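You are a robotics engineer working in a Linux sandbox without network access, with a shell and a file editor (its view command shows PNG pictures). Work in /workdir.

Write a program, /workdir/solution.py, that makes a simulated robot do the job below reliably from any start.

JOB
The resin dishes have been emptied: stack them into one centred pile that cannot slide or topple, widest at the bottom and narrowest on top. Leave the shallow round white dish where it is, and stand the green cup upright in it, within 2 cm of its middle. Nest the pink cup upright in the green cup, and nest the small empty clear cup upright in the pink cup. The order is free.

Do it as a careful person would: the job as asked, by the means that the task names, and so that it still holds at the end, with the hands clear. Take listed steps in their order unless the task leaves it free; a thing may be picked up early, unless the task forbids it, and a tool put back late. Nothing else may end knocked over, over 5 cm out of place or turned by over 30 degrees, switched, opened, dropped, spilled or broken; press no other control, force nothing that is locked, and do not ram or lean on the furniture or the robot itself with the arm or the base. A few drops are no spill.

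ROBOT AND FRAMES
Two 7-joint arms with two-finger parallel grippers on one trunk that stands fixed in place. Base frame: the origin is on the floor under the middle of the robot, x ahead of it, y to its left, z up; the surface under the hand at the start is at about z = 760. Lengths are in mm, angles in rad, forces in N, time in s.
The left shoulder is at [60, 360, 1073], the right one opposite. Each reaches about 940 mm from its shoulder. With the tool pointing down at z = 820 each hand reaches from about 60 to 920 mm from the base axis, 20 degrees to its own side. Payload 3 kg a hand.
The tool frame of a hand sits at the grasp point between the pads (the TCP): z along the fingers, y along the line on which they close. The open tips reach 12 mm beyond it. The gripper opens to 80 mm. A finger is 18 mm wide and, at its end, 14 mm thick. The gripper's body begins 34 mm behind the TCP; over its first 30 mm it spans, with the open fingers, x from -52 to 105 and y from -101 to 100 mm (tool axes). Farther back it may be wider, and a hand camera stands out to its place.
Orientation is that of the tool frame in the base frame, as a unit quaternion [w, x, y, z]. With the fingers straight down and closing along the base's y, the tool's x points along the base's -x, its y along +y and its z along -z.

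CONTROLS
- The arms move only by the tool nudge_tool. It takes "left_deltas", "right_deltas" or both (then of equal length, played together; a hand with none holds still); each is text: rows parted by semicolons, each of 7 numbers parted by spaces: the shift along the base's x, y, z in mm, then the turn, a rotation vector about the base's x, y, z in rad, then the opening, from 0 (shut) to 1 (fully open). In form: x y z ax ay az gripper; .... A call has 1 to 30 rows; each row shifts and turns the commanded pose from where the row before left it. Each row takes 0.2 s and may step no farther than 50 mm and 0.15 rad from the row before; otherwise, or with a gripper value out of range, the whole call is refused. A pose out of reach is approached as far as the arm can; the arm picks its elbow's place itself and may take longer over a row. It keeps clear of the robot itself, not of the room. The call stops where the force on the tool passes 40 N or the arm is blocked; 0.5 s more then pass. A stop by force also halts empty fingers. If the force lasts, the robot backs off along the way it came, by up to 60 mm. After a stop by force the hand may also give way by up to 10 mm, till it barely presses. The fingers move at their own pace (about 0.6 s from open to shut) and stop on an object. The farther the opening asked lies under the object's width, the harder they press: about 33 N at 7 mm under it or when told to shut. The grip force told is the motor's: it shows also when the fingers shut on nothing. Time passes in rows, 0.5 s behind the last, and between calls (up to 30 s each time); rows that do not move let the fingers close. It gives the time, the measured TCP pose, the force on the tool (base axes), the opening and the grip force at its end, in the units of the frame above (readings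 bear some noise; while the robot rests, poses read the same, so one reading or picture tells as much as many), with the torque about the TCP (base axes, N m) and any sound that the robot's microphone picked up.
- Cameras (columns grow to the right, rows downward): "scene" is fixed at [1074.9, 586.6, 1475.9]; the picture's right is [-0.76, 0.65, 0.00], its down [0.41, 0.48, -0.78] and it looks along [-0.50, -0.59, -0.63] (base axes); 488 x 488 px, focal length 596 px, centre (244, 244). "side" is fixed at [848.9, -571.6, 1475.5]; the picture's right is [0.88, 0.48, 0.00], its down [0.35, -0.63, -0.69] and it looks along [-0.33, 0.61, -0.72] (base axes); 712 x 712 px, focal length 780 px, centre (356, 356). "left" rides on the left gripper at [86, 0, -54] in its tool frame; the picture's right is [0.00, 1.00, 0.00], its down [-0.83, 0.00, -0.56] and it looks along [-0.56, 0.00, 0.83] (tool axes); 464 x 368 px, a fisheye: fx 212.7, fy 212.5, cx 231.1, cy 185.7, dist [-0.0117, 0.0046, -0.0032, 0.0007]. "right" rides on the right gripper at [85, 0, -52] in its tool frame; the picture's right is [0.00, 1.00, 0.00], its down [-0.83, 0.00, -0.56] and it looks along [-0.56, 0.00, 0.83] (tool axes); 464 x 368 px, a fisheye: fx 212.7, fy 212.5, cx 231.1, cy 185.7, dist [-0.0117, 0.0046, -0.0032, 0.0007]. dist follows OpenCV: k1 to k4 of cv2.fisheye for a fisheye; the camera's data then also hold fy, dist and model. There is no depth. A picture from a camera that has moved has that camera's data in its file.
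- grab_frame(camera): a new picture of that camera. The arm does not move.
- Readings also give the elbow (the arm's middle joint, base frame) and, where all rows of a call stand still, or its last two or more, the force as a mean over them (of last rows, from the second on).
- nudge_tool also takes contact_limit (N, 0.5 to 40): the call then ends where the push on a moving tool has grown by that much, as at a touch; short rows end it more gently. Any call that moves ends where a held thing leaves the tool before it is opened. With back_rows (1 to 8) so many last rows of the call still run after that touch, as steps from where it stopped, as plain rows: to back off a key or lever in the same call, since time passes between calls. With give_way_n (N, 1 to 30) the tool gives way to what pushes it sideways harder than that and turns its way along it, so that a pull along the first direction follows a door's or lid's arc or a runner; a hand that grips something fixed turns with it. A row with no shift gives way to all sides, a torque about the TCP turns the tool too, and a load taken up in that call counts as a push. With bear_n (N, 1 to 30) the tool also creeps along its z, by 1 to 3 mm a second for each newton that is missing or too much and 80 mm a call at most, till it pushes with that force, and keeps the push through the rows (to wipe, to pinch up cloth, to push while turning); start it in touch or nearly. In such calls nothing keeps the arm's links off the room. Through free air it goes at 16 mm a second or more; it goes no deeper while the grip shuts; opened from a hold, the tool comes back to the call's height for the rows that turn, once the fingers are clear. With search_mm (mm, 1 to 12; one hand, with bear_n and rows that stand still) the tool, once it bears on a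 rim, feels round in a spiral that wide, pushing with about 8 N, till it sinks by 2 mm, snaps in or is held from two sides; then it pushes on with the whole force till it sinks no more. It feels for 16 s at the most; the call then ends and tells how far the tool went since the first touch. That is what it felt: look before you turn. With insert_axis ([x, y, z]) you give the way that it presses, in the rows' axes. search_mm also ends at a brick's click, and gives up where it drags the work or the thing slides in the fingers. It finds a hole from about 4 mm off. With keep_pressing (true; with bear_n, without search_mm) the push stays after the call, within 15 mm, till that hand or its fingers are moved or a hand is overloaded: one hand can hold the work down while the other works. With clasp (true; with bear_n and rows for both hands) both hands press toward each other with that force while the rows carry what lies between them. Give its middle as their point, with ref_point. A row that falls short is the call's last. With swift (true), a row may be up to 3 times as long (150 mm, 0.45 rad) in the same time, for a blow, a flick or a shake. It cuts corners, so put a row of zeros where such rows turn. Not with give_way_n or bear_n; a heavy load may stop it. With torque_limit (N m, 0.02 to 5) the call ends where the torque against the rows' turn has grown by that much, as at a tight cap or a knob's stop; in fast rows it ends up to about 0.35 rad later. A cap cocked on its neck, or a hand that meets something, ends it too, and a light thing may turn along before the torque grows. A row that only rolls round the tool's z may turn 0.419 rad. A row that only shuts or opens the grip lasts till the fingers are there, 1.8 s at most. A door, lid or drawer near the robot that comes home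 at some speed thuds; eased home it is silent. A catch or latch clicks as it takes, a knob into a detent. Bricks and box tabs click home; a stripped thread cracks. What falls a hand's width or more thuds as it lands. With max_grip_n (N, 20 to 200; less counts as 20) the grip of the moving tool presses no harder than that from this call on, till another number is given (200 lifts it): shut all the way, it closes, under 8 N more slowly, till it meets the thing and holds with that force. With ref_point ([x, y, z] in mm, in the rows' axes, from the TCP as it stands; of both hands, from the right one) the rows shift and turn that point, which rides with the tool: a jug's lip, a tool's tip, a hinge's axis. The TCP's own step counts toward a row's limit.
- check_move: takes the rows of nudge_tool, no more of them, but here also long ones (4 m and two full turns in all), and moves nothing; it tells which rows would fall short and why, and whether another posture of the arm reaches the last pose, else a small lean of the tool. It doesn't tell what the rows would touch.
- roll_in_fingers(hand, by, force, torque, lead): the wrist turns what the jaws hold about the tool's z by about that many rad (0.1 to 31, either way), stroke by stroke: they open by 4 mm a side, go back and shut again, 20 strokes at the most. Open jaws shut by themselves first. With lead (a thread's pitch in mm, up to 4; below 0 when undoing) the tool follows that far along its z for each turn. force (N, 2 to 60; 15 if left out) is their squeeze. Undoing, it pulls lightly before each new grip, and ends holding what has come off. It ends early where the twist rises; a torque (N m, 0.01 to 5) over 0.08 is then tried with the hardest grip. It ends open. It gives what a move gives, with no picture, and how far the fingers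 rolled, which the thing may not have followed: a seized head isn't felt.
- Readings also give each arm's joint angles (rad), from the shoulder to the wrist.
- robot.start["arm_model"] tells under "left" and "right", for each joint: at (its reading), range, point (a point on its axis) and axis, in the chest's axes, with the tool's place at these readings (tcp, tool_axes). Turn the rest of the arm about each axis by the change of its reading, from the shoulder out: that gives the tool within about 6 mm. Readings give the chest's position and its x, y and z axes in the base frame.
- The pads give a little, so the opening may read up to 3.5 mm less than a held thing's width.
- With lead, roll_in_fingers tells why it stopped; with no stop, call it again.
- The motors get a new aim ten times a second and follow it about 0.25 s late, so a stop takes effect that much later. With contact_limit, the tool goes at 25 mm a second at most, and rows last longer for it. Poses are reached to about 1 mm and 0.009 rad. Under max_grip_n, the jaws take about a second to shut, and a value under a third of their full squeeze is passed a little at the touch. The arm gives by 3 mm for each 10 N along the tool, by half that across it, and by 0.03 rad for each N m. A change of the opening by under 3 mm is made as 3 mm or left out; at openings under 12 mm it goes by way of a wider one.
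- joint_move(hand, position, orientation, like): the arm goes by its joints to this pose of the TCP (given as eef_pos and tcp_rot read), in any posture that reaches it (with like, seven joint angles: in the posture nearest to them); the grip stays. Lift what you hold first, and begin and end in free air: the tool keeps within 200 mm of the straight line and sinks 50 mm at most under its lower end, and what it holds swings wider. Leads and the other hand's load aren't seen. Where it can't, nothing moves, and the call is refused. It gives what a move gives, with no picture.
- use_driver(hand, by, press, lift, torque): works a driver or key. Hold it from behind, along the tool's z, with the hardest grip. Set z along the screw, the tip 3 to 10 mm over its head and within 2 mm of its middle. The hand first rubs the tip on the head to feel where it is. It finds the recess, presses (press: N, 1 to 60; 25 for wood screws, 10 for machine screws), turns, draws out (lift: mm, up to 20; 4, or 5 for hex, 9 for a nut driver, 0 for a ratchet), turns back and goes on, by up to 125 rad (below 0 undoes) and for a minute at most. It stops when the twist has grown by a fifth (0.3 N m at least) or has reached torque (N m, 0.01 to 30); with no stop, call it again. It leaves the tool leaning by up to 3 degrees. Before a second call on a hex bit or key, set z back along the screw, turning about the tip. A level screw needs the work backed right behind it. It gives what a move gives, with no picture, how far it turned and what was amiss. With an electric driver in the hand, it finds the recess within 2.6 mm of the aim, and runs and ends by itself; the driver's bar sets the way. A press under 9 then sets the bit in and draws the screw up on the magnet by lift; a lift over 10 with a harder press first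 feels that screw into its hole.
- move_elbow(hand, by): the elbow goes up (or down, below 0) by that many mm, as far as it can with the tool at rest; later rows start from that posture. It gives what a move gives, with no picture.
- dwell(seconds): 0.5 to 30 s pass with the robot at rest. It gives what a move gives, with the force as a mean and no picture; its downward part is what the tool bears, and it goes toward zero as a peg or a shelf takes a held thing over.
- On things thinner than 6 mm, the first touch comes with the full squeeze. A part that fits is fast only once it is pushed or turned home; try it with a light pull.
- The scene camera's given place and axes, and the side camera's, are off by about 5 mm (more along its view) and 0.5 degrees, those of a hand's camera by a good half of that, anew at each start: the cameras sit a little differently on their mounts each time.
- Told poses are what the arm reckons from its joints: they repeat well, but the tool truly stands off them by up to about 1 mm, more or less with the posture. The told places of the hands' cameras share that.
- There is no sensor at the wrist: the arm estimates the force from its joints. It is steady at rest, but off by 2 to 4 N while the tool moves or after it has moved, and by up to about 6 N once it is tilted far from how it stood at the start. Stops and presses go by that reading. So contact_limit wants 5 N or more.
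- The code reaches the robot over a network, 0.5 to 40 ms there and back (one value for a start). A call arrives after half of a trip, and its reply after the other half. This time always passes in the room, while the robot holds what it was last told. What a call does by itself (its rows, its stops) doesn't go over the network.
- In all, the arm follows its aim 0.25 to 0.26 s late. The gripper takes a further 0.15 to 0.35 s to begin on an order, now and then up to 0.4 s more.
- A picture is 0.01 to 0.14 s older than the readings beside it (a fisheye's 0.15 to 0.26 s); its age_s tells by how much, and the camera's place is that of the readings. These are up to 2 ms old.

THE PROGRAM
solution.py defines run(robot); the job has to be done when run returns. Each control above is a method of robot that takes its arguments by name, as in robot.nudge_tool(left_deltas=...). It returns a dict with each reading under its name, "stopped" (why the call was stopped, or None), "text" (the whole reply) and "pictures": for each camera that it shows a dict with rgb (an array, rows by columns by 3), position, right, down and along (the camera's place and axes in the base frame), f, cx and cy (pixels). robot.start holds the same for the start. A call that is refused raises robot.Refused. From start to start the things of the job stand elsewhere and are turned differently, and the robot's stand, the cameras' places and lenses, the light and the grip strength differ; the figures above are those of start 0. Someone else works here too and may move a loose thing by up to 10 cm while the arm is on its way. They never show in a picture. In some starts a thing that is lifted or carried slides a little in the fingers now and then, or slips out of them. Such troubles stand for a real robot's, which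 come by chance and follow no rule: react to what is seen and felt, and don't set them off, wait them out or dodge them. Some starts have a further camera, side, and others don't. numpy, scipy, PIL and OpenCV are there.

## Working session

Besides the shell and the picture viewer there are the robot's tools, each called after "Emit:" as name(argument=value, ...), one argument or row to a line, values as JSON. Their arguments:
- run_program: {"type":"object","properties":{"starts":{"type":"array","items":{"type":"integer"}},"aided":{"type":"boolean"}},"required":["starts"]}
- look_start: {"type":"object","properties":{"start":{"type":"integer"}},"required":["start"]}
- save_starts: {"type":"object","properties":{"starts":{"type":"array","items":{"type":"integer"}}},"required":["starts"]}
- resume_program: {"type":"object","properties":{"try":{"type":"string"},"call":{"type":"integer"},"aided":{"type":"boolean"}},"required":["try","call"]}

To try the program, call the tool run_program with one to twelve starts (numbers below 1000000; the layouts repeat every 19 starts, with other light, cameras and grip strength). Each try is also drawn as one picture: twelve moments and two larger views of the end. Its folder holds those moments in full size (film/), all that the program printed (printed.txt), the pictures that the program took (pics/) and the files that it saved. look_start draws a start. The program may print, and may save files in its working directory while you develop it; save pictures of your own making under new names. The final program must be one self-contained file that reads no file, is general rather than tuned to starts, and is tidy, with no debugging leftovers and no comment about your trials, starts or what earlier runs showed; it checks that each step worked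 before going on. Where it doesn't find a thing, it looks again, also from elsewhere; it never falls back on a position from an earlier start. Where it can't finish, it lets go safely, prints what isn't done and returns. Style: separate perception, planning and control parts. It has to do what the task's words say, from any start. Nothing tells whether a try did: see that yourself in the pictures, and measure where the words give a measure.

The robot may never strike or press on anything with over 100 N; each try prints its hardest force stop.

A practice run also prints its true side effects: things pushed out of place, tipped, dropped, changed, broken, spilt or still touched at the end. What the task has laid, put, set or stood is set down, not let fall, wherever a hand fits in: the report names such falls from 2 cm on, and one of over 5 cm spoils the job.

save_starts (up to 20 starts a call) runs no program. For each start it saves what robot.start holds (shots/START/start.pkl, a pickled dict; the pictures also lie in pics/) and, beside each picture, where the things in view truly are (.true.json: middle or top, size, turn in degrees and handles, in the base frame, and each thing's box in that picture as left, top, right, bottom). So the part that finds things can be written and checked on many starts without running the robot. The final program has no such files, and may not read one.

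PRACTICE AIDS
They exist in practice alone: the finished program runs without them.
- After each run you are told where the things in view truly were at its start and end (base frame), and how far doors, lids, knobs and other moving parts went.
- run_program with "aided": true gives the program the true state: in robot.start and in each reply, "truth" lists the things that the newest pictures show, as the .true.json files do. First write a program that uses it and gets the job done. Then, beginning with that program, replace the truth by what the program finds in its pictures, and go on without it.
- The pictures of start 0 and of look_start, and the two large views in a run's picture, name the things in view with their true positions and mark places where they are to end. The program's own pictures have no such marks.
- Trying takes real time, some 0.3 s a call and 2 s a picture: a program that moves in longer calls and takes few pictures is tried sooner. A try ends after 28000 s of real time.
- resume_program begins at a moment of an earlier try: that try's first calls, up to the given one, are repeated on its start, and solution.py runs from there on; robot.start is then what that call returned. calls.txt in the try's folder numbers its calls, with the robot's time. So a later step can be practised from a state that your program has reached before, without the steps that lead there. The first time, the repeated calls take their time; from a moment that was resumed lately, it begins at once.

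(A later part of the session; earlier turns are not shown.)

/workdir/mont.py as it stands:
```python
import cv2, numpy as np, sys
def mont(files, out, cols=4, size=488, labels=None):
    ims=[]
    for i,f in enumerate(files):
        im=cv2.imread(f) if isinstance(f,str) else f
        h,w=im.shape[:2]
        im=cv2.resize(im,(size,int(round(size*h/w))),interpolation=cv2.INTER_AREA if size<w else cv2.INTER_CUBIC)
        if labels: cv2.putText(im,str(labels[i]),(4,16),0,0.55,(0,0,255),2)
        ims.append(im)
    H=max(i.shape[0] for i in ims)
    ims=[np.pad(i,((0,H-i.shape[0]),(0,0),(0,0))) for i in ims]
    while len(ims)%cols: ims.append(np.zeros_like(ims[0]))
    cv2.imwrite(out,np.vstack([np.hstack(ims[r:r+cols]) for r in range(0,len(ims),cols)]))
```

View /workdir/v/a.png

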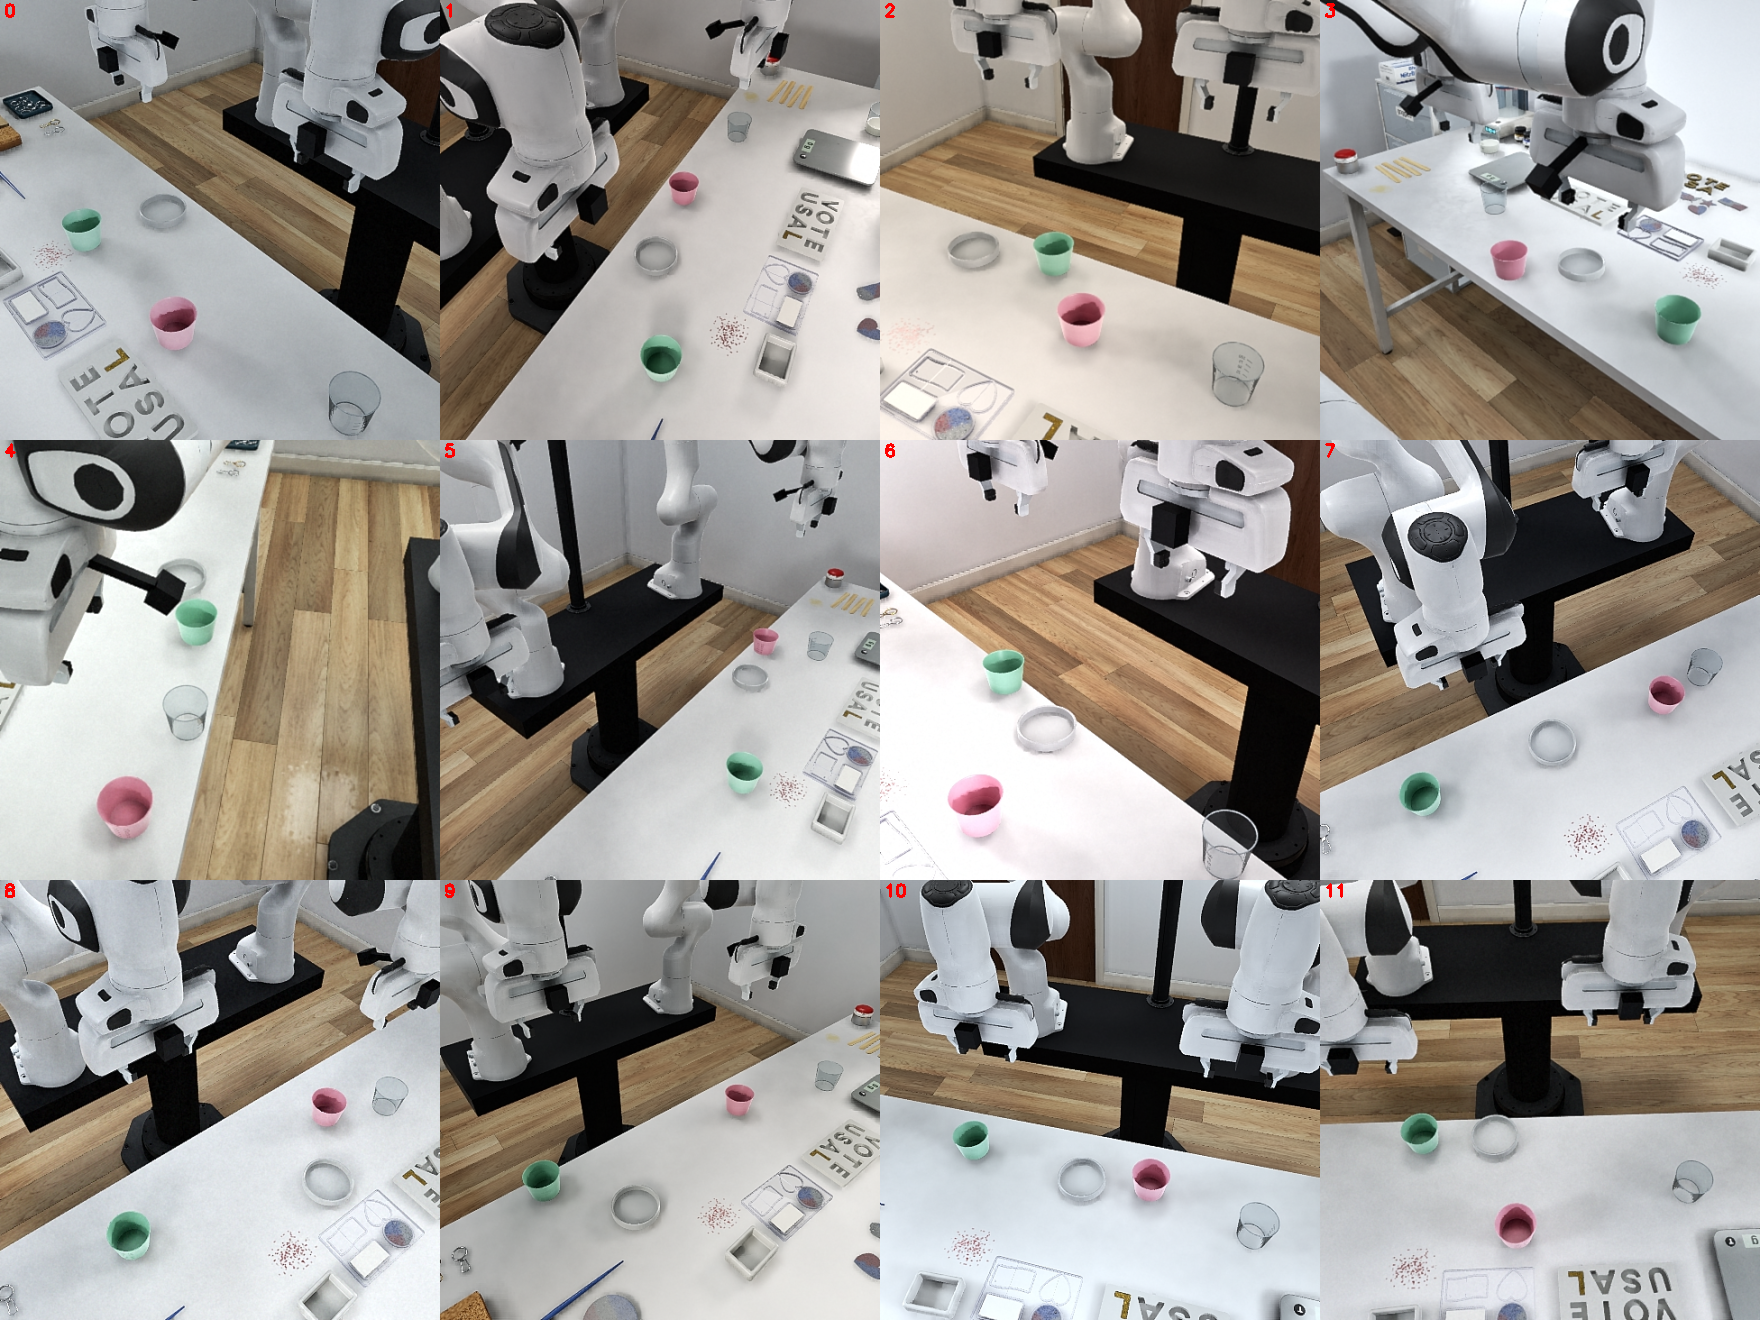

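View /workdir/v/c.png

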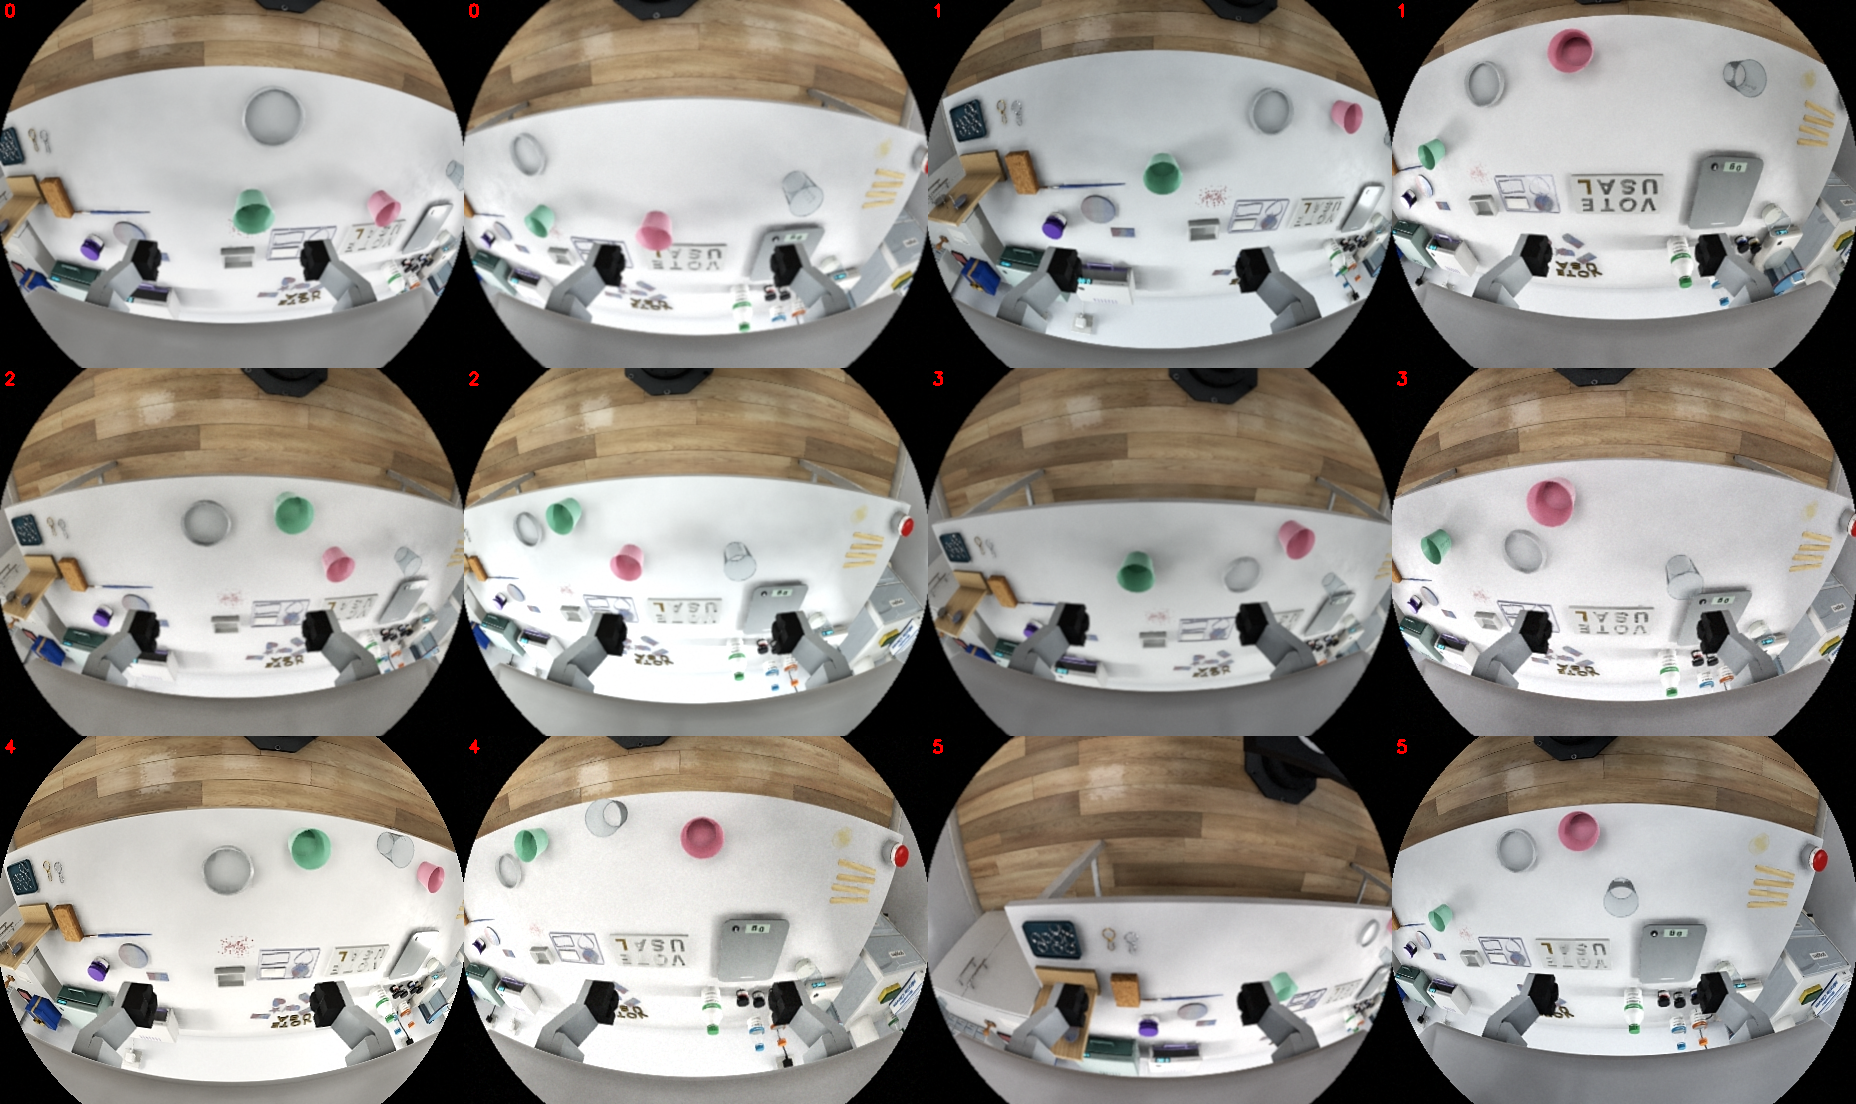

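View /workdir/shots/0/pics/000_side.png

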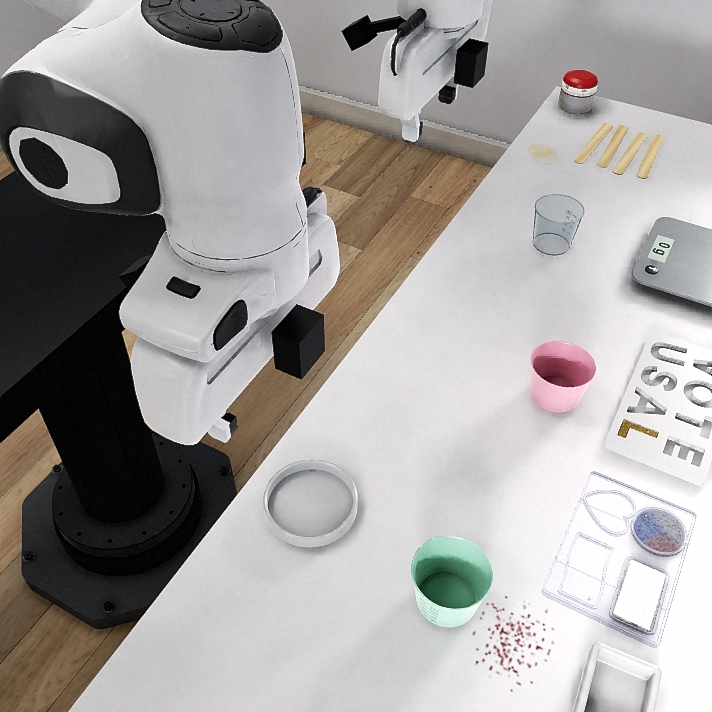

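```bash
cd /workdir; mkdir -p dev; cat > dev/base.py <<'E'
import numpy as np, cv2, pickle, time
from scipy.spatial.transform import Rotation as Rot
DOWN = np.diag([-1.0, 1.0, -1.0])
def tool_R(yaw, lean=0.0):
    return Rot.from_euler('z', yaw).as_matrix() @ Rot.from_euler('x', lean).as_matrix() @ DOWN
class Arm:
    def __init__(s, robot, hand, st):
        s.robot, s.hand, s.st, s.opening = robot, hand, st, 1.0
    @property
    def pos(s): return np.array(s.st['last'][s.hand+'_eef_pos'], float)
    @property
    def R(s):
        w,x,y,z = s.st['last'][s.hand+'_tcp_rot']; return Rot.from_quat([x,y,z,w]).as_matrix()
    def rows(s, p, R, step=40, opening=None, tail=0):
        if opening is not None: s.opening = opening
        d = np.array(p,float)-s.pos; r = Rot.from_matrix(R @ s.R.T).as_rotvec()
        n = max(1, int(np.ceil(max(np.linalg.norm(d)/step, np.linalg.norm(r)/0.14))))
        return [list(d/n)+list(r/n)+[s.opening]]*n + [[0]*6+[s.opening]]*tail
    def send(s, rows, **kw):
        for i in range(0, len(rows), 30):
            txt = '; '.join(' '.join('%.4f'%v for v in row) for row in rows[i:i+30])
            r = s.robot.nudge_tool(**{s.hand+'_deltas': txt}, **kw)
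            s.st['last'] = r
            if r['stopped']: break
        h=s.hand
        print(h, 't', r['time'], r[h+'_eef_pos'], r[h+'_tcp_rot'], 'F', r[h+'_ft_force'], 'w', r[h+'_grip_width'], r[h+'_grip_force'], r['stopped'], list(r.get('pictures',{})))
        return r
    def go(s, p, R=None, step=40, opening=None, tail=0, **kw):
        return s.send(s.rows(p, s.R if R is None else R, step, opening, tail), **kw)
    def grip(s, opening, n=1, **kw):
        s.opening = opening
        return s.send([[0]*6+[opening]]*n, **kw)
def snap(robot, cam, name):
    r = robot.grab_frame(camera=cam)
    pickle.dump(r, open(name+'.pkl','wb'))
    return r
def find(r, name):
    for t in r.get('truth', []):
        if t['name']==name: return t
E
cat dev/base.py > solution.py; cat >> solution.py <<'E'
def run(robot):
    st={'last':robot.start}
    print(robot.start['truth'])
    L,Rr=Arm(robot,'left',st),Arm(robot,'right',st)
    T={n:np.array(find(robot.start,n)['centre']) for n in ('coaster mould','green silicone cup','pink silicone cup','spare cup')}
    for arm,n in ((Rr,'green silicone cup'),(Rr,'coaster mould'),(L,'spare cup'),(L,'pink silicone cup')):
        c=T[n]
        for k,(dx,z) in enumerate(((60,900),(0,880),(20,850),(-60,850))):
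            if n=='coaster mould': z-=30
            r=arm.go([c[0]+dx,c[1],z],tool_R(0),tail=1)
            if k==0: print(r['text'])
            r=snap(robot,arm.hand,n.split()[0]+str(k))
            if k==0: print(r['text'], r.keys())
        arm.go(arm.pos+[0,0,100])
E
```

```text
(no output)
```

Emit:
run_program(
  starts=[0],
  aided=true,
)

```text
start 0: the program ran to its end; ended at 28 s after 36 calls; force stops 0; side effects: none; picture: runs/002_start0/film.png
truly, at the start (base frame, mm): green silicone cup middle [759.0, -212.0, 788.0], turned -10.0 degrees; coaster mould middle [588.0, -186.0, 768.0], turned 0.0 degrees; pink silicone cup middle [764.0, 95.0, 788.0], turned -70.0 degrees; spare cup middle [663.0, 376.0, 793.0], turned 154.0 degrees; charm mould right edge middle [895.0, -143.0, 762.0], turned to -0.0 degrees (shut 0.0, open 80.0); kitchen scale tare button middle [809.0, 365.0, 779.0], slid to -0.0 (shut 0.0, open 2.0); block mould middle [930.0, -235.0, 773.0], turned -86.0 degrees; resin l letter middle [869.0, 76.0, 766.0], turned -90.0 degrees; charm mould middle [895.0, -80.0, 764.0], turned -90.0 degrees; white resin blank middle [923.0, -118.0, 765.0], turned -90.0 degrees; art brush middle [795.0, -540.0, 765.0], turned -88.0 degrees
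truly, at the end (base frame, mm): green silicone cup middle [759.0, -212.0, 788.0], turned -10.0 degrees; coaster mould middle [588.0, -186.0, 768.0], turned 0.0 degrees; pink silicone cup middle [764.0, 95.0, 788.0], turned -70.0 degrees; spare cup middle [663.0, 376.0, 793.0], turned 154.0 degrees; resin l letter middle [869.0, 76.0, 766.0], turned -90.0 degrees; letter mould right edge middle [894.0, 82.0, 765.0], turned to 0.0 degrees (shut 0.0, open 80.0); letter mould middle [895.0, 150.0, 765.0], turned -90.0 degrees; letter mould left edge middle [893.0, 216.0, 765.0], turned to 0.0 degrees (shut 0.0, open 80.0); charm mould left edge middle [895.0, -18.0, 762.0], turned to 0.0 degrees (shut 0.0, open 80.0); round flag charm middle [922.0, -38.0, 765.0], turned -90.0 degrees; charm mould middle [895.0, -80.0, 764.0], turned -90.0 degrees; kitchen scale tare button middle [809.0, 365.0, 779.0], slid to -0.0 (shut 0.0, open 2.0); white resin blank middle [923.0, -118.0, 765.0], turned -90.0 degrees; charm mould right edge middle [895.0, -143.0, 762.0], turned to -0.0 degrees (shut 0.0, open 80.0); ragged flag charm middle [1065.0, 16.0, 762.0], turned -142.0 degrees; kitchen scale middle [895.0, 420.0, 769.0], turned -90.0 degrees
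truly, parts that move: charm mould right edge turns from 0 (shut) to 80 (open) degrees: -0 at the start, -0 to -0 on the way, -0 at the end; kitchen scale tare button slides from 0 (shut) to 2 (open) mm: -0 at the start, -0 to -0 on the way, -0 at the end; charm mould left edge turns from 0 (shut) to 80 (open) degrees: 0 at the start, 0 to 0 on the way, 0 at the end; letter mould right edge turns from 0 (shut) to 80 (open) degrees: 0 at the start, 0 to 0 on the way, 0 at the end; letter mould left edge turns from 0 (shut) to 80 (open) degrees: 0 at the start, 0 to 0 on the way, 0 at the end; timer dial turns from 0 (shut) to 355 (open) degrees: 0 at the start, 0 to 0 on the way, 0 at the end
22.5, 376.4, 899.5]
left_tcp_rot: [0.001, 0.0, 1.0, 0.0]
left_ft_force: [1.6, 0.2, 0.4]
left_ft_torque: [0.07, 0.11, -0.2]
left_grip_width: 80.0
left_grip_force: 0.1
left_joint angles: [0.012, 0.541, -0.042, 1.761, 0.03, 0.838, -0.044]
left_elbow: [293.1, 360.0, 1301.1]
right_eef_pos: [527.6, -185.3, 919.8]
right_tcp_rot: [0.0, 0.0, 1.0, 0.0]
right_ft_force: [-1.0, 0.7, 0.6]
right_ft_torque: [0.01, -0.05, -0.01]
right_grip_width: 80.0
right_grip_force: 0.1
right_joint angles: [0.239, 0.093, 0.119, 2.391, -0.017, 0.658, 0.37]
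right_elbow: [165.1, -324.1, 1379.9]
left joints allow a turn about the tool's z of: [4.014, -2.618]
chest position: [-0.0, -0.1, 1072.9]
chest axes: [[1.0, 0.0, 0.0], [0.0, 1.0, 0.0], [0.0, 0.0, 1.0]]
taken dict_keys(['stopped', 'text', 'taken', 'truth', 'pictures'])
left t 16.4 [663.0, 375.9, 880.2] [0.002, 0.0, 1.0, 0.0] F [0.5, 0.6, 0.2] w 80.0 0.1 None []
left t 17.3 [682.6, 375.6, 849.2] [-0.004, 0.0, 1.0, -0.001] F [-0.2, -0.4, -0.9] w 80.0 0.0 None []
left t 18.4 [603.6, 376.1, 850.4] [0.002, 0.0, 1.0, 0.0] F [0.2, 0.2, -1.2] w 80.0 0.0 None []
left t 19.5 [603.0, 376.0, 950.7] [0.002, 0.0, 1.0, 0.0] F [0.9, 0.2, -1.3] w 80.0 0.1 None []
left t 23.2 [822.3, 95.2, 898.8] [0.002, 0.0, 1.0, 0.001] F [-0.2, -0.5, -0.5] w 80.0 0.0 None []
time: 23.2
left_eef_pos: [822.3, 95.2, 898.8]
left_tcp_rot: [0.002, 0.0, 1.0, 0.001]
left_ft_force: [-0.2, -0.5, -0.5]
left_ft_torque: [0.16, -0.01, -0.12]
left_grip_width: 80.0
left_grip_force: 0.0
left_joint angles: [0.386, 1.262, -0.18, 0.489, 0.171, 1.395, 0.302]
left_elbow: [366.9, 251.0, 1091.9]
right_eef_pos: [527.8, -185.5, 920.0]
right_tcp_rot: [0.0, 0.0, 1.0, 0.0]
right_ft_force: [-0.3, 0.5, 0.2]
right_ft_torque: [-0.01, -0.01, -0.02]
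right_grip_width: 80.0
right_grip_force: 0.0
right_joint angles: [0.237, 0.093, 0.119, 2.391, -0.017, 0.658, 0.37]
right_elbow: [165.1, -324.1, 1379.9]
left joints allow a turn about the tool's z of: [0.0, 0.0]
chest position: [-0.0, -0.1, 1072.9]
chest axes: [[1.0, 0.0, 0.0], [0.0, 1.0, 0.0], [0.0, 0.0, 1.0]]
taken dict_keys(['stopped', 'text', 'taken', 'truth', 'pictures'])
left t 24.6 [766.5, 95.0, 880.6] [-0.003, 0.0, 1.0, -0.001] F [1.0, 0.4, -0.7] w 80.0 0.1 None []
left t 25.5 [783.9, 95.2, 850.1] [-0.001, 0.0, 1.0, 0.003] F [-0.3, 0.1, 0.3] w 80.0 0.0 None []
left t 26.6 [703.8, 94.5, 849.6] [0.003, -0.001, 1.0, 0.0] F [0.1, -0.1, 0.4] w 80.0 0.0 None []
left t 27.8 [703.5, 95.0, 949.5] [0.002, -0.001, 1.0, 0.0] F [0.3, 0.1, -1.6] w 80.0 0.0 None []
```

```bash
cd /workdir; ls runs/002_start0 runs/002_start0/*/ | head -80; head -c 600 runs/002_start0/calls.txt; python3 -c "
from mont import mont
import pickle,glob
ims=[]
for n,c in (('green','right'),('coaster','right'),('spare','left'),('pink','left')):
    for k in range(4):
        f=glob.glob(f'runs/002_start0/**/{n}{k}.pkl',recursive=True)[0]
        ims.append(pickle.load(open(f,'rb'))['pictures'][c]['rgb'][...,::-1].copy())
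mont(ims,'v/a.png',4,464)
"
```

```text
runs/002_start0:
calls.txt
coaster0.pkl
coaster1.pkl
coaster2.pkl
coaster3.pkl
film
film.png
green0.pkl
green1.pkl
green2.pkl
green3.pkl
pics
pink0.pkl
pink1.pkl
pink2.pkl
pink3.pkl
printed.txt
solution.py
spare0.pkl
spare1.pkl
spare2.pkl
spare3.pkl

runs/002_start0/film/:
00_0s.png
01_0s.png
02_6s.png
03_6s.png
04_12s.png
05_12s.png
06_17s.png
07_17s.png
08_23s.png
09_23s.png
10_28s.png
11_28s.png

runs/002_start0/pics/:
000_left.json
000_left.png
000_right.json
000_right.png
000_scene.json
000_scene.png
000_side.json
000_side.png
002_right.json
002_right.png
004_right.json
004_right.png
006_right.json
006_right.png
009_right.json
009_right.png
012_right.json
012_right.png
014_right.json
014_right.png
016_right.json
016_right.png
019_right.json
019_right.png
022_left.json
022_left.png
024_left.json
024_left.png
027_left.json
027_left.png
029_left.json
029_left.png
033_left.json
033_left.png
035_left.json
035_left.png
037_left.json
037_left.png
039_left.json
039_left.png
1 2.3 s nudge_tool
2 2.3 s grab_frame
3 3.4 s nudge_tool
4 3.4 s grab_frame
5 4.5 s nudge_tool
6 4.5 s grab_frame
7 5.8 s nudge_tool
8 5.8 s grab_frame
9 7.0 s nudge_tool
10 8.3 s nudge_tool
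11 8.3 s grab_frame
12 9.4 s nudge_tool
13 9.4 s grab_frame
14 10.3 s nudge_tool
15 10.3 s grab_frame
16 11.6 s nudge_tool
17 11.6 s grab_frame
18 12.8 s nudge_tool
19 15.2 s nudge_tool
20 15.2 s grab_frame
21 16.4 s nudge_tool
22 16.4 s grab_frame
23 17.3 s nudge_tool
24 17.3 s grab_frame
25 18.4 s nudge_tool
26 18.4 s grab_frame
27 19.5 s nudge_tool
28 23.2 s nudge_tool
29 23.2 s grab_frame
30 24.6 s nud
```

View /workdir/v/a.png

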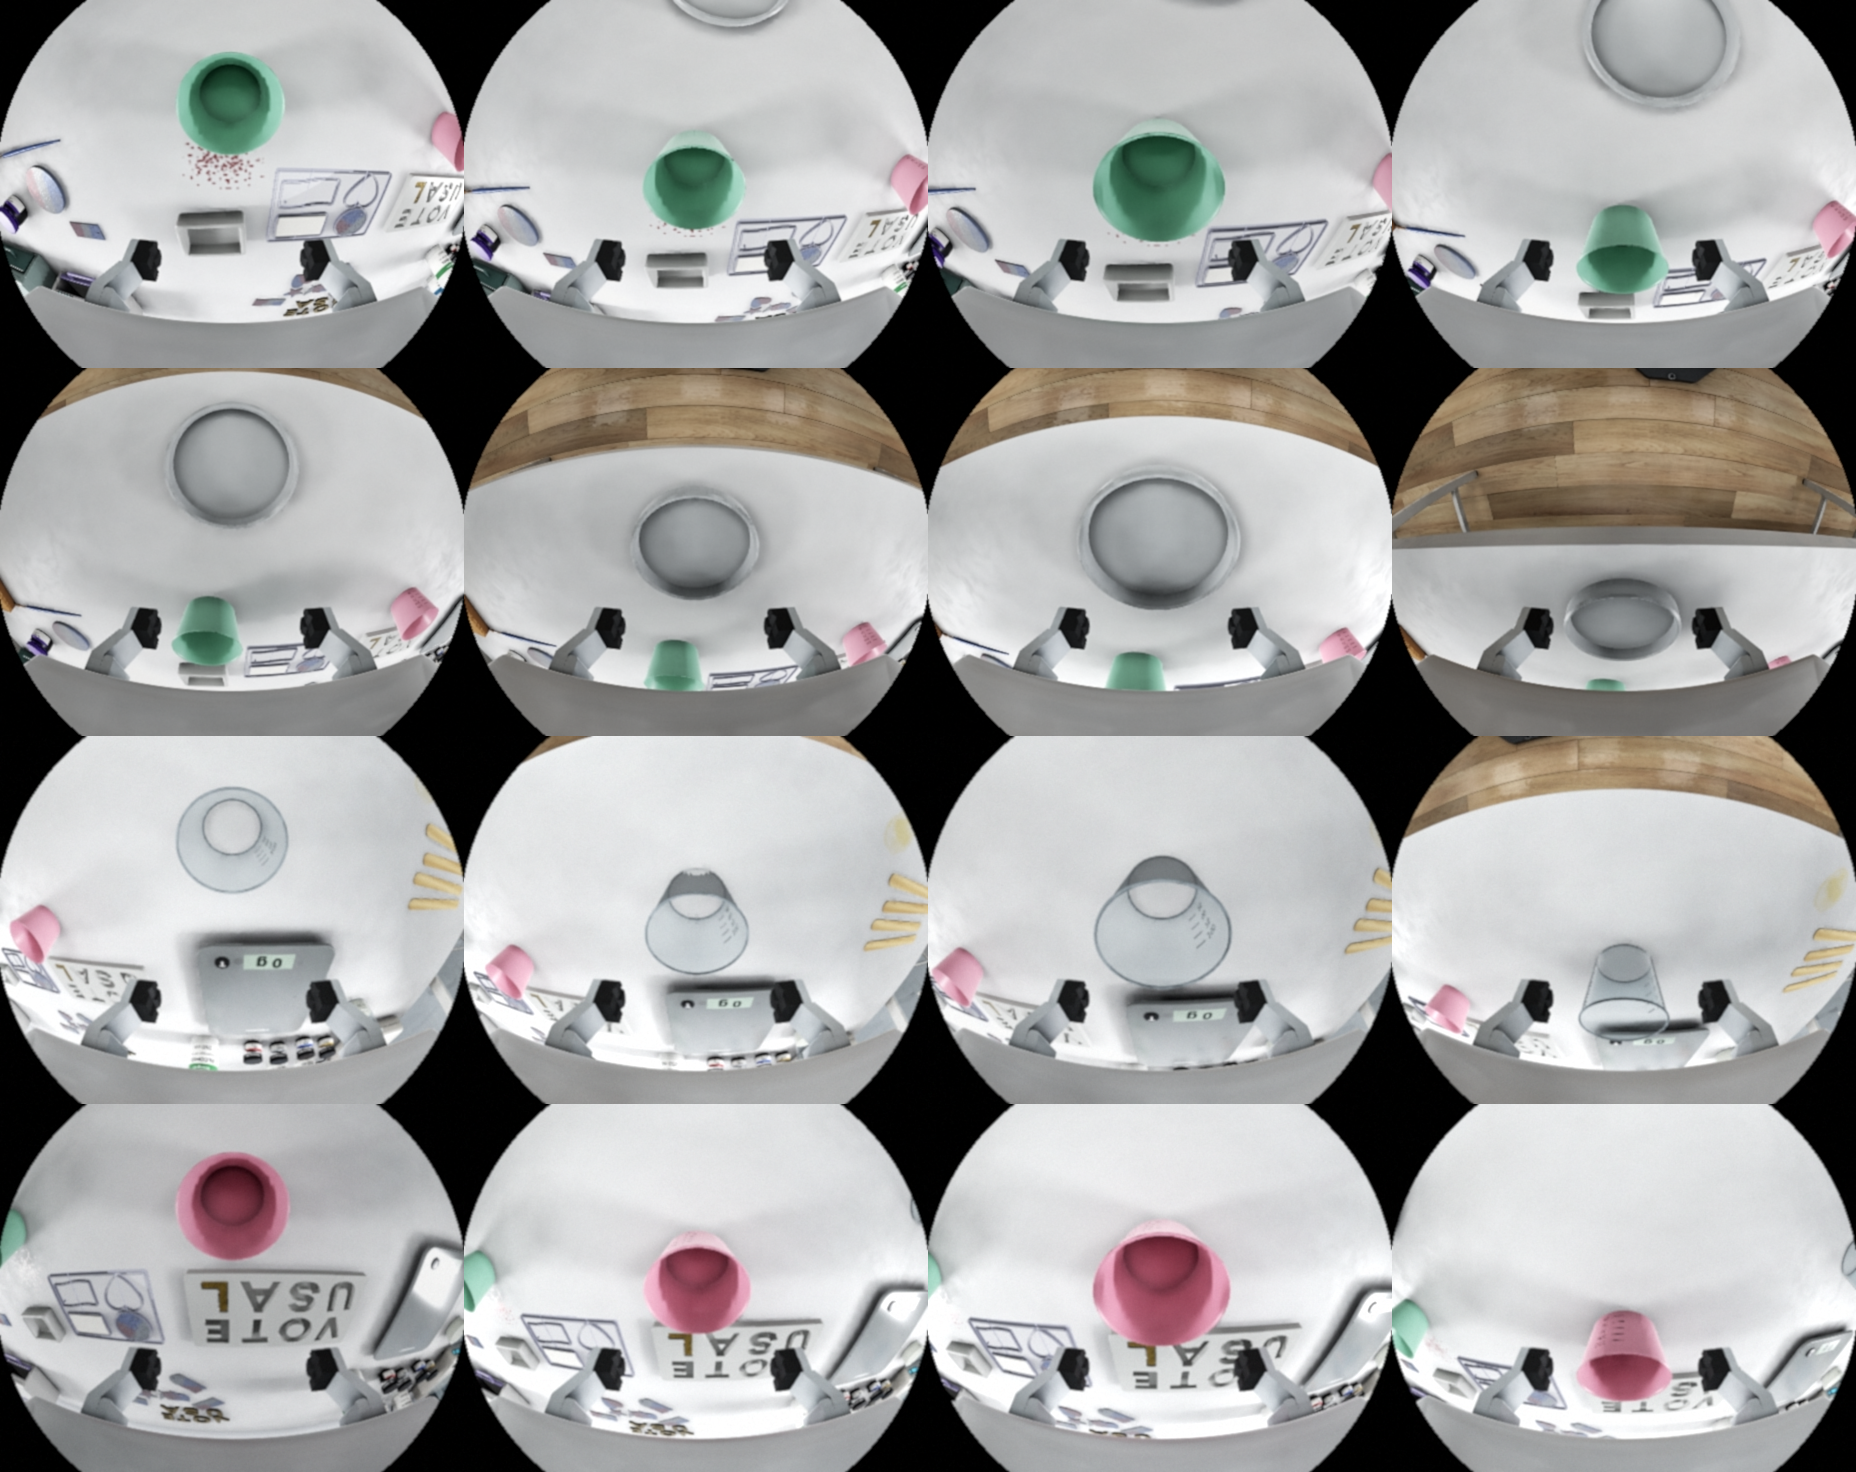

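```bash
cd /workdir; cat > dev/cam.py <<'E'
import numpy as np, cv2, pickle
def project(p, P):
    P=np.asarray(P,float)
    d=P-p['position']
    x,y,z=d@p['right'],d@p['down'],d@p['along']
    if p.get('model')=='fisheye':
        r=np.hypot(x,y)+1e-9; t=np.arctan2(r,z); k=p['dist']
        td=t*(1+k[0]*t**2+k[1]*t**4+k[2]*t**6+k[3]*t**8)
        return np.stack([p['f']*td*x/r+p['cx'],p['fy']*td*y/r+p['cy']],-1)
    return np.stack([p['f']*x/z+p['cx'],p['f']*y/z+p['cy']],-1)
def circle(c,r,z,n=90):
    a=np.linspace(0,2*np.pi,n)
    return np.stack([c[0]+r*np.cos(a),c[1]+r*np.sin(a),np.full(n,z)],-1)
def crop(p,c,circles,half=80,k=3):
    uv=project(p,c); im=p['rgb'][...,::-1]
    M=np.array([[k,0,k*(half-uv[0])],[0,k,k*(half-uv[1])]],float)
    o=cv2.warpAffine(im,M,(2*half*k,2*half*k),flags=cv2.INTER_CUBIC)
    for P in circles:
        for q in project(p,P):
            q=M@np.r_[q,1]
            cv2.circle(o,(int(round(q[0])),int(round(q[1]))),1,(255,0,0),-1)
    return o
E
python3 -c "
import sys; sys.path.insert(0,'dev')
from cam import *
from mont import mont
ims=[]
for n,cam,c,cs in (('green','right',(759,-212,790),((37,815),(28,760))),('coaster','right',(588,-186,770),((50,777),(45,763))),('spare','left',(663,376,790),((34,825),(25,760)))):
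    for k in range(4):
        p=pickle.load(open(f'runs/002_start0/{n}{k}.pkl','rb'))['pictures'][cam]
        ims.append(crop(p,c,[circle(c,r,z,40) for r,z in cs]))
mont(ims,'v/a.png',4,480)
"
```

```text
(no output)
```

View /workdir/v/a.png

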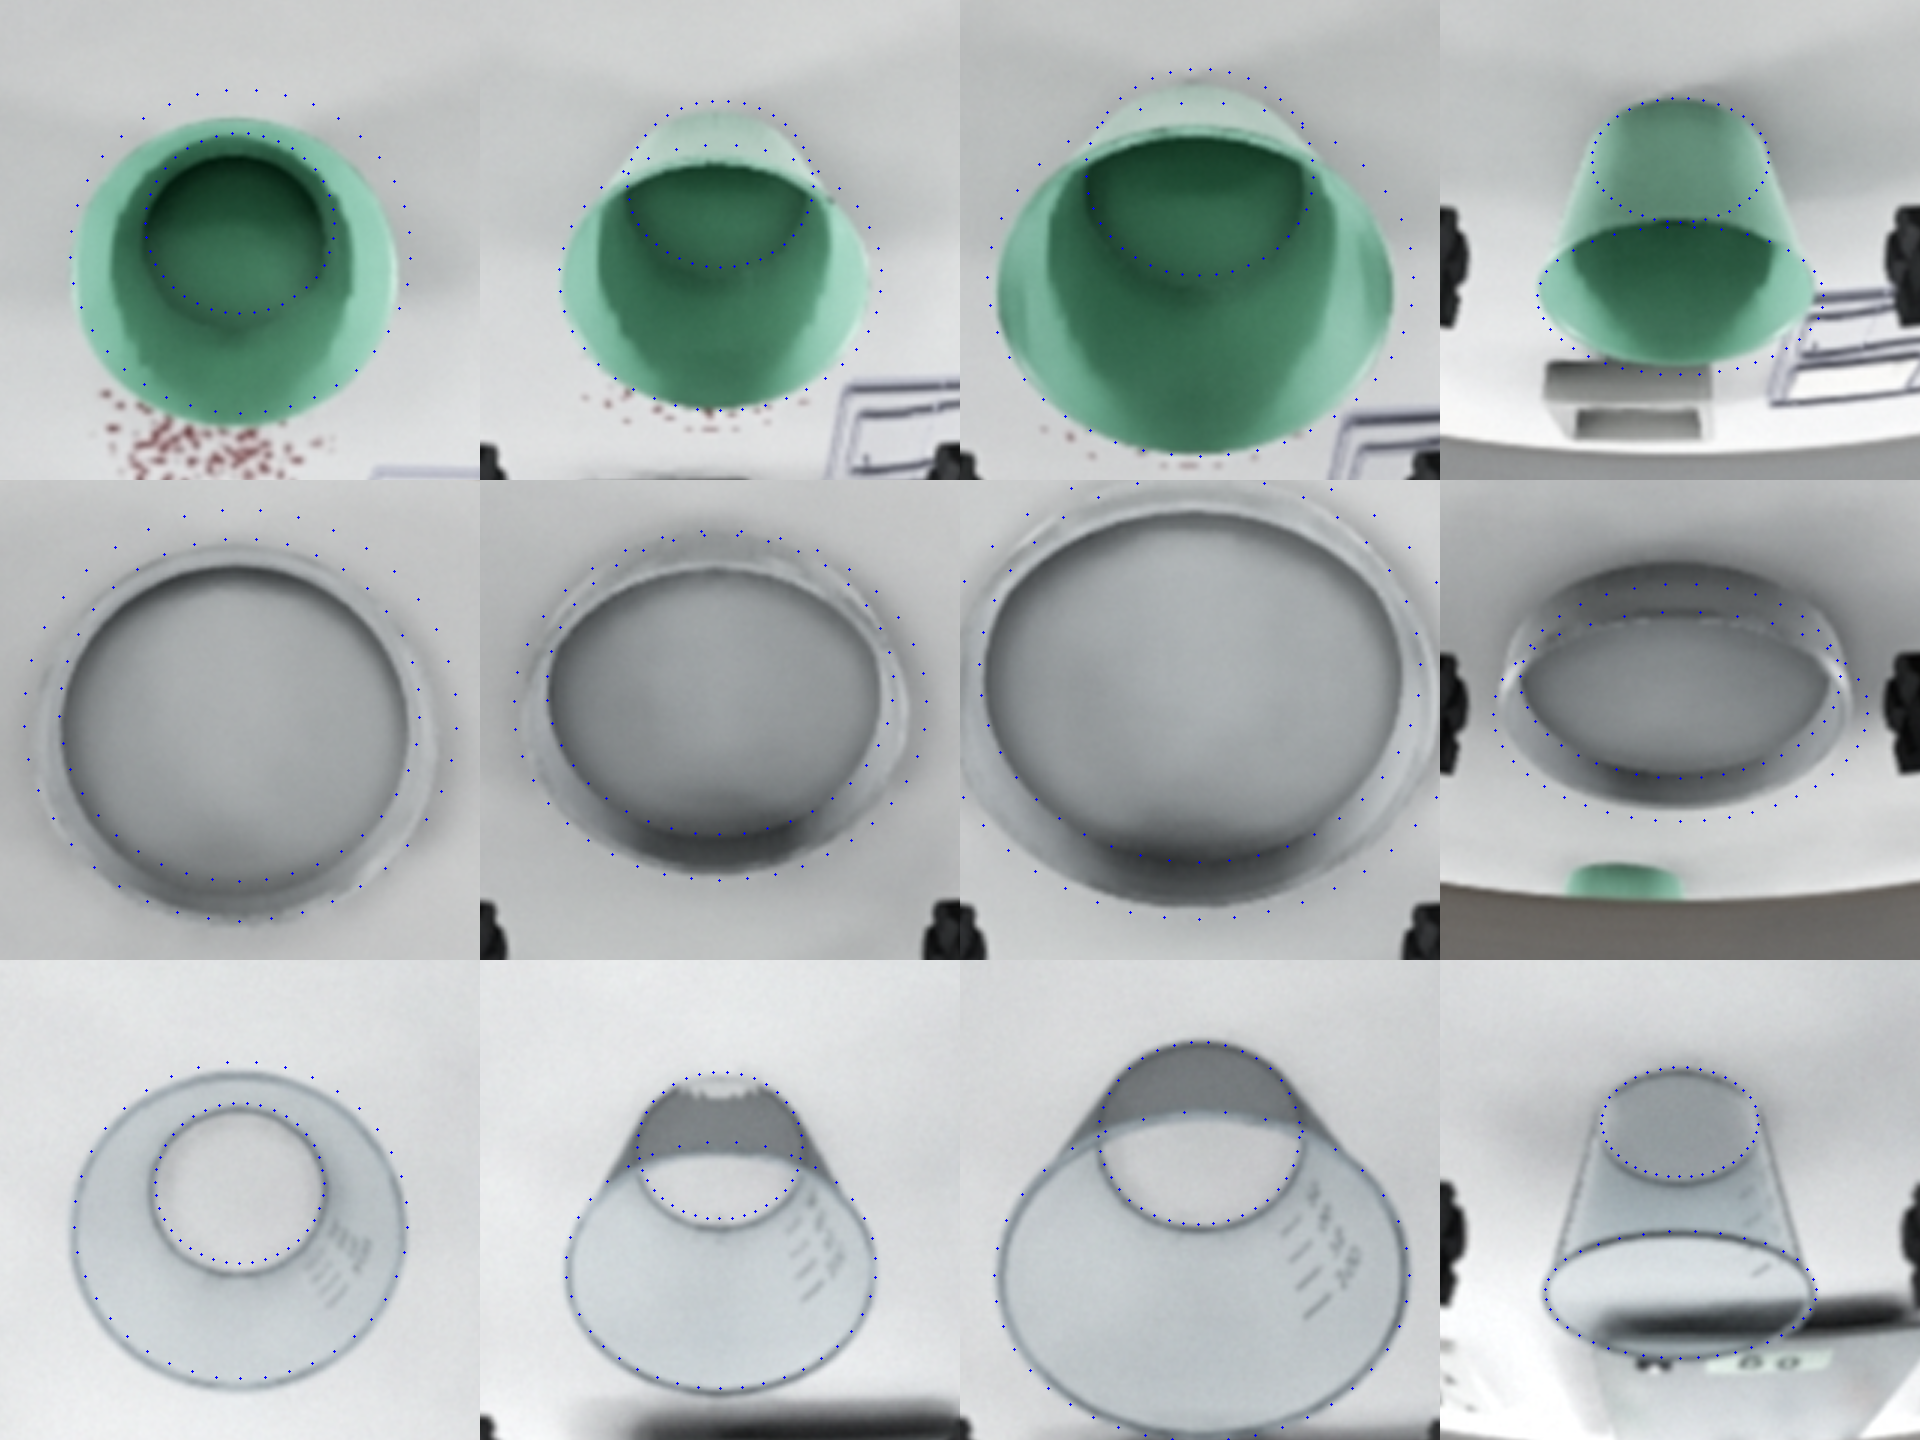

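```bash
cd /workdir; cat dev/base.py > solution.py; cat >> solution.py <<'E'
CUP={'green silicone cup':(37,29,55),'pink silicone cup':(37,29,55),'spare cup':(34,26,65)}
def show(r,*names):
    for n in names:
        t=find(r,n); print('    ',n,t and (t['centre'],t['tilt'],t['foot_top_z']))
def run(robot):
    st={'last':robot.start}
    L,Rr=Arm(robot,'left',st),Arm(robot,'right',st)
    T={n:np.array(find(robot.start,n)['centre']) for n in ('coaster mould','green silicone cup','pink silicone cup','spare cup')}
    d=T['coaster mould']
    for arm,n,side,yaw,seat in ((Rr,'green silicone cup',-1,0,763),(L,'pink silicone cup',1,-0.5,773),(L,'spare cup',1,-0.5,775)):
        c=T[n]; Rt,Rb,H=CUP[n]; t=np.arctan((Rt-Rb)/H)
        R=tool_R(yaw,-side*t); u=side*np.array([-np.sin(yaw),np.cos(yaw),0])
        depth=0
        off=u*(Rt-0.7-depth*np.tan(t))+[0,0,H-depth]
        g=np.array([c[0],c[1],760])+off
        arm.go(g-R[:,2]*70,R,opening=0.5,tail=1)
        snap(robot,arm.hand,n.split()[0]+'_pre')
        arm.go(g,R,step=15,tail=1)
        arm.go(g,R,tail=1)
        snap(robot,arm.hand,n.split()[0]+'_at')
        arm.grip(0,1,max_grip_n=20)
        arm.grip(0,3)
        show(snap(robot,arm.hand,n.split()[0]+'_shut'),n)
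        arm.go(g+[0,0,90],R,step=15,tail=1)
        show(snap(robot,arm.hand,n.split()[0]+'_lift'),n)
        p=np.array([d[0],d[1],seat])+off
        fwd=np.array([np.cos(yaw),np.sin(yaw),0])
        arm.go(p+[0,0,80]+60*fwd,R,step=30,tail=2)
        show(snap(robot,arm.hand,n.split()[0]+'_look'),n)
        arm.go(p+[0,0,70],R,tail=1)
        show(snap(robot,arm.hand,n.split()[0]+'_over'),n)
        arm.go(p+[0,0,15],R,step=10,tail=1)
        show(snap(robot,arm.hand,n.split()[0]+'_in'),n)
        r=arm.go(p+[0,0,-12],R,step=2,contact_limit=5)
        print(r['text'])
        show(snap(robot,arm.hand,n.split()[0]+'_down'),*T)
        snap(robot,'side',n.split()[0]+'_downside')
        arm.grip(0.35,3)
        show(snap(robot,arm.hand,n.split()[0]+'_open'),*T)
        arm.go(arm.pos-R[:,2]*60,R,step=15)
        arm.go([d[0]+60*fwd[0],d[1]+60*fwd[1],930],tool_R(yaw),tail=1)
        show(snap(robot,arm.hand,n.split()[0]+'_after'),*T)
        arm.go([520,350 if arm is L else -450,1000],tool_R(0))
    snap(robot,'side','end_side'); snap(robot,'scene','end_scene')
E
```

```text
(no output)
```

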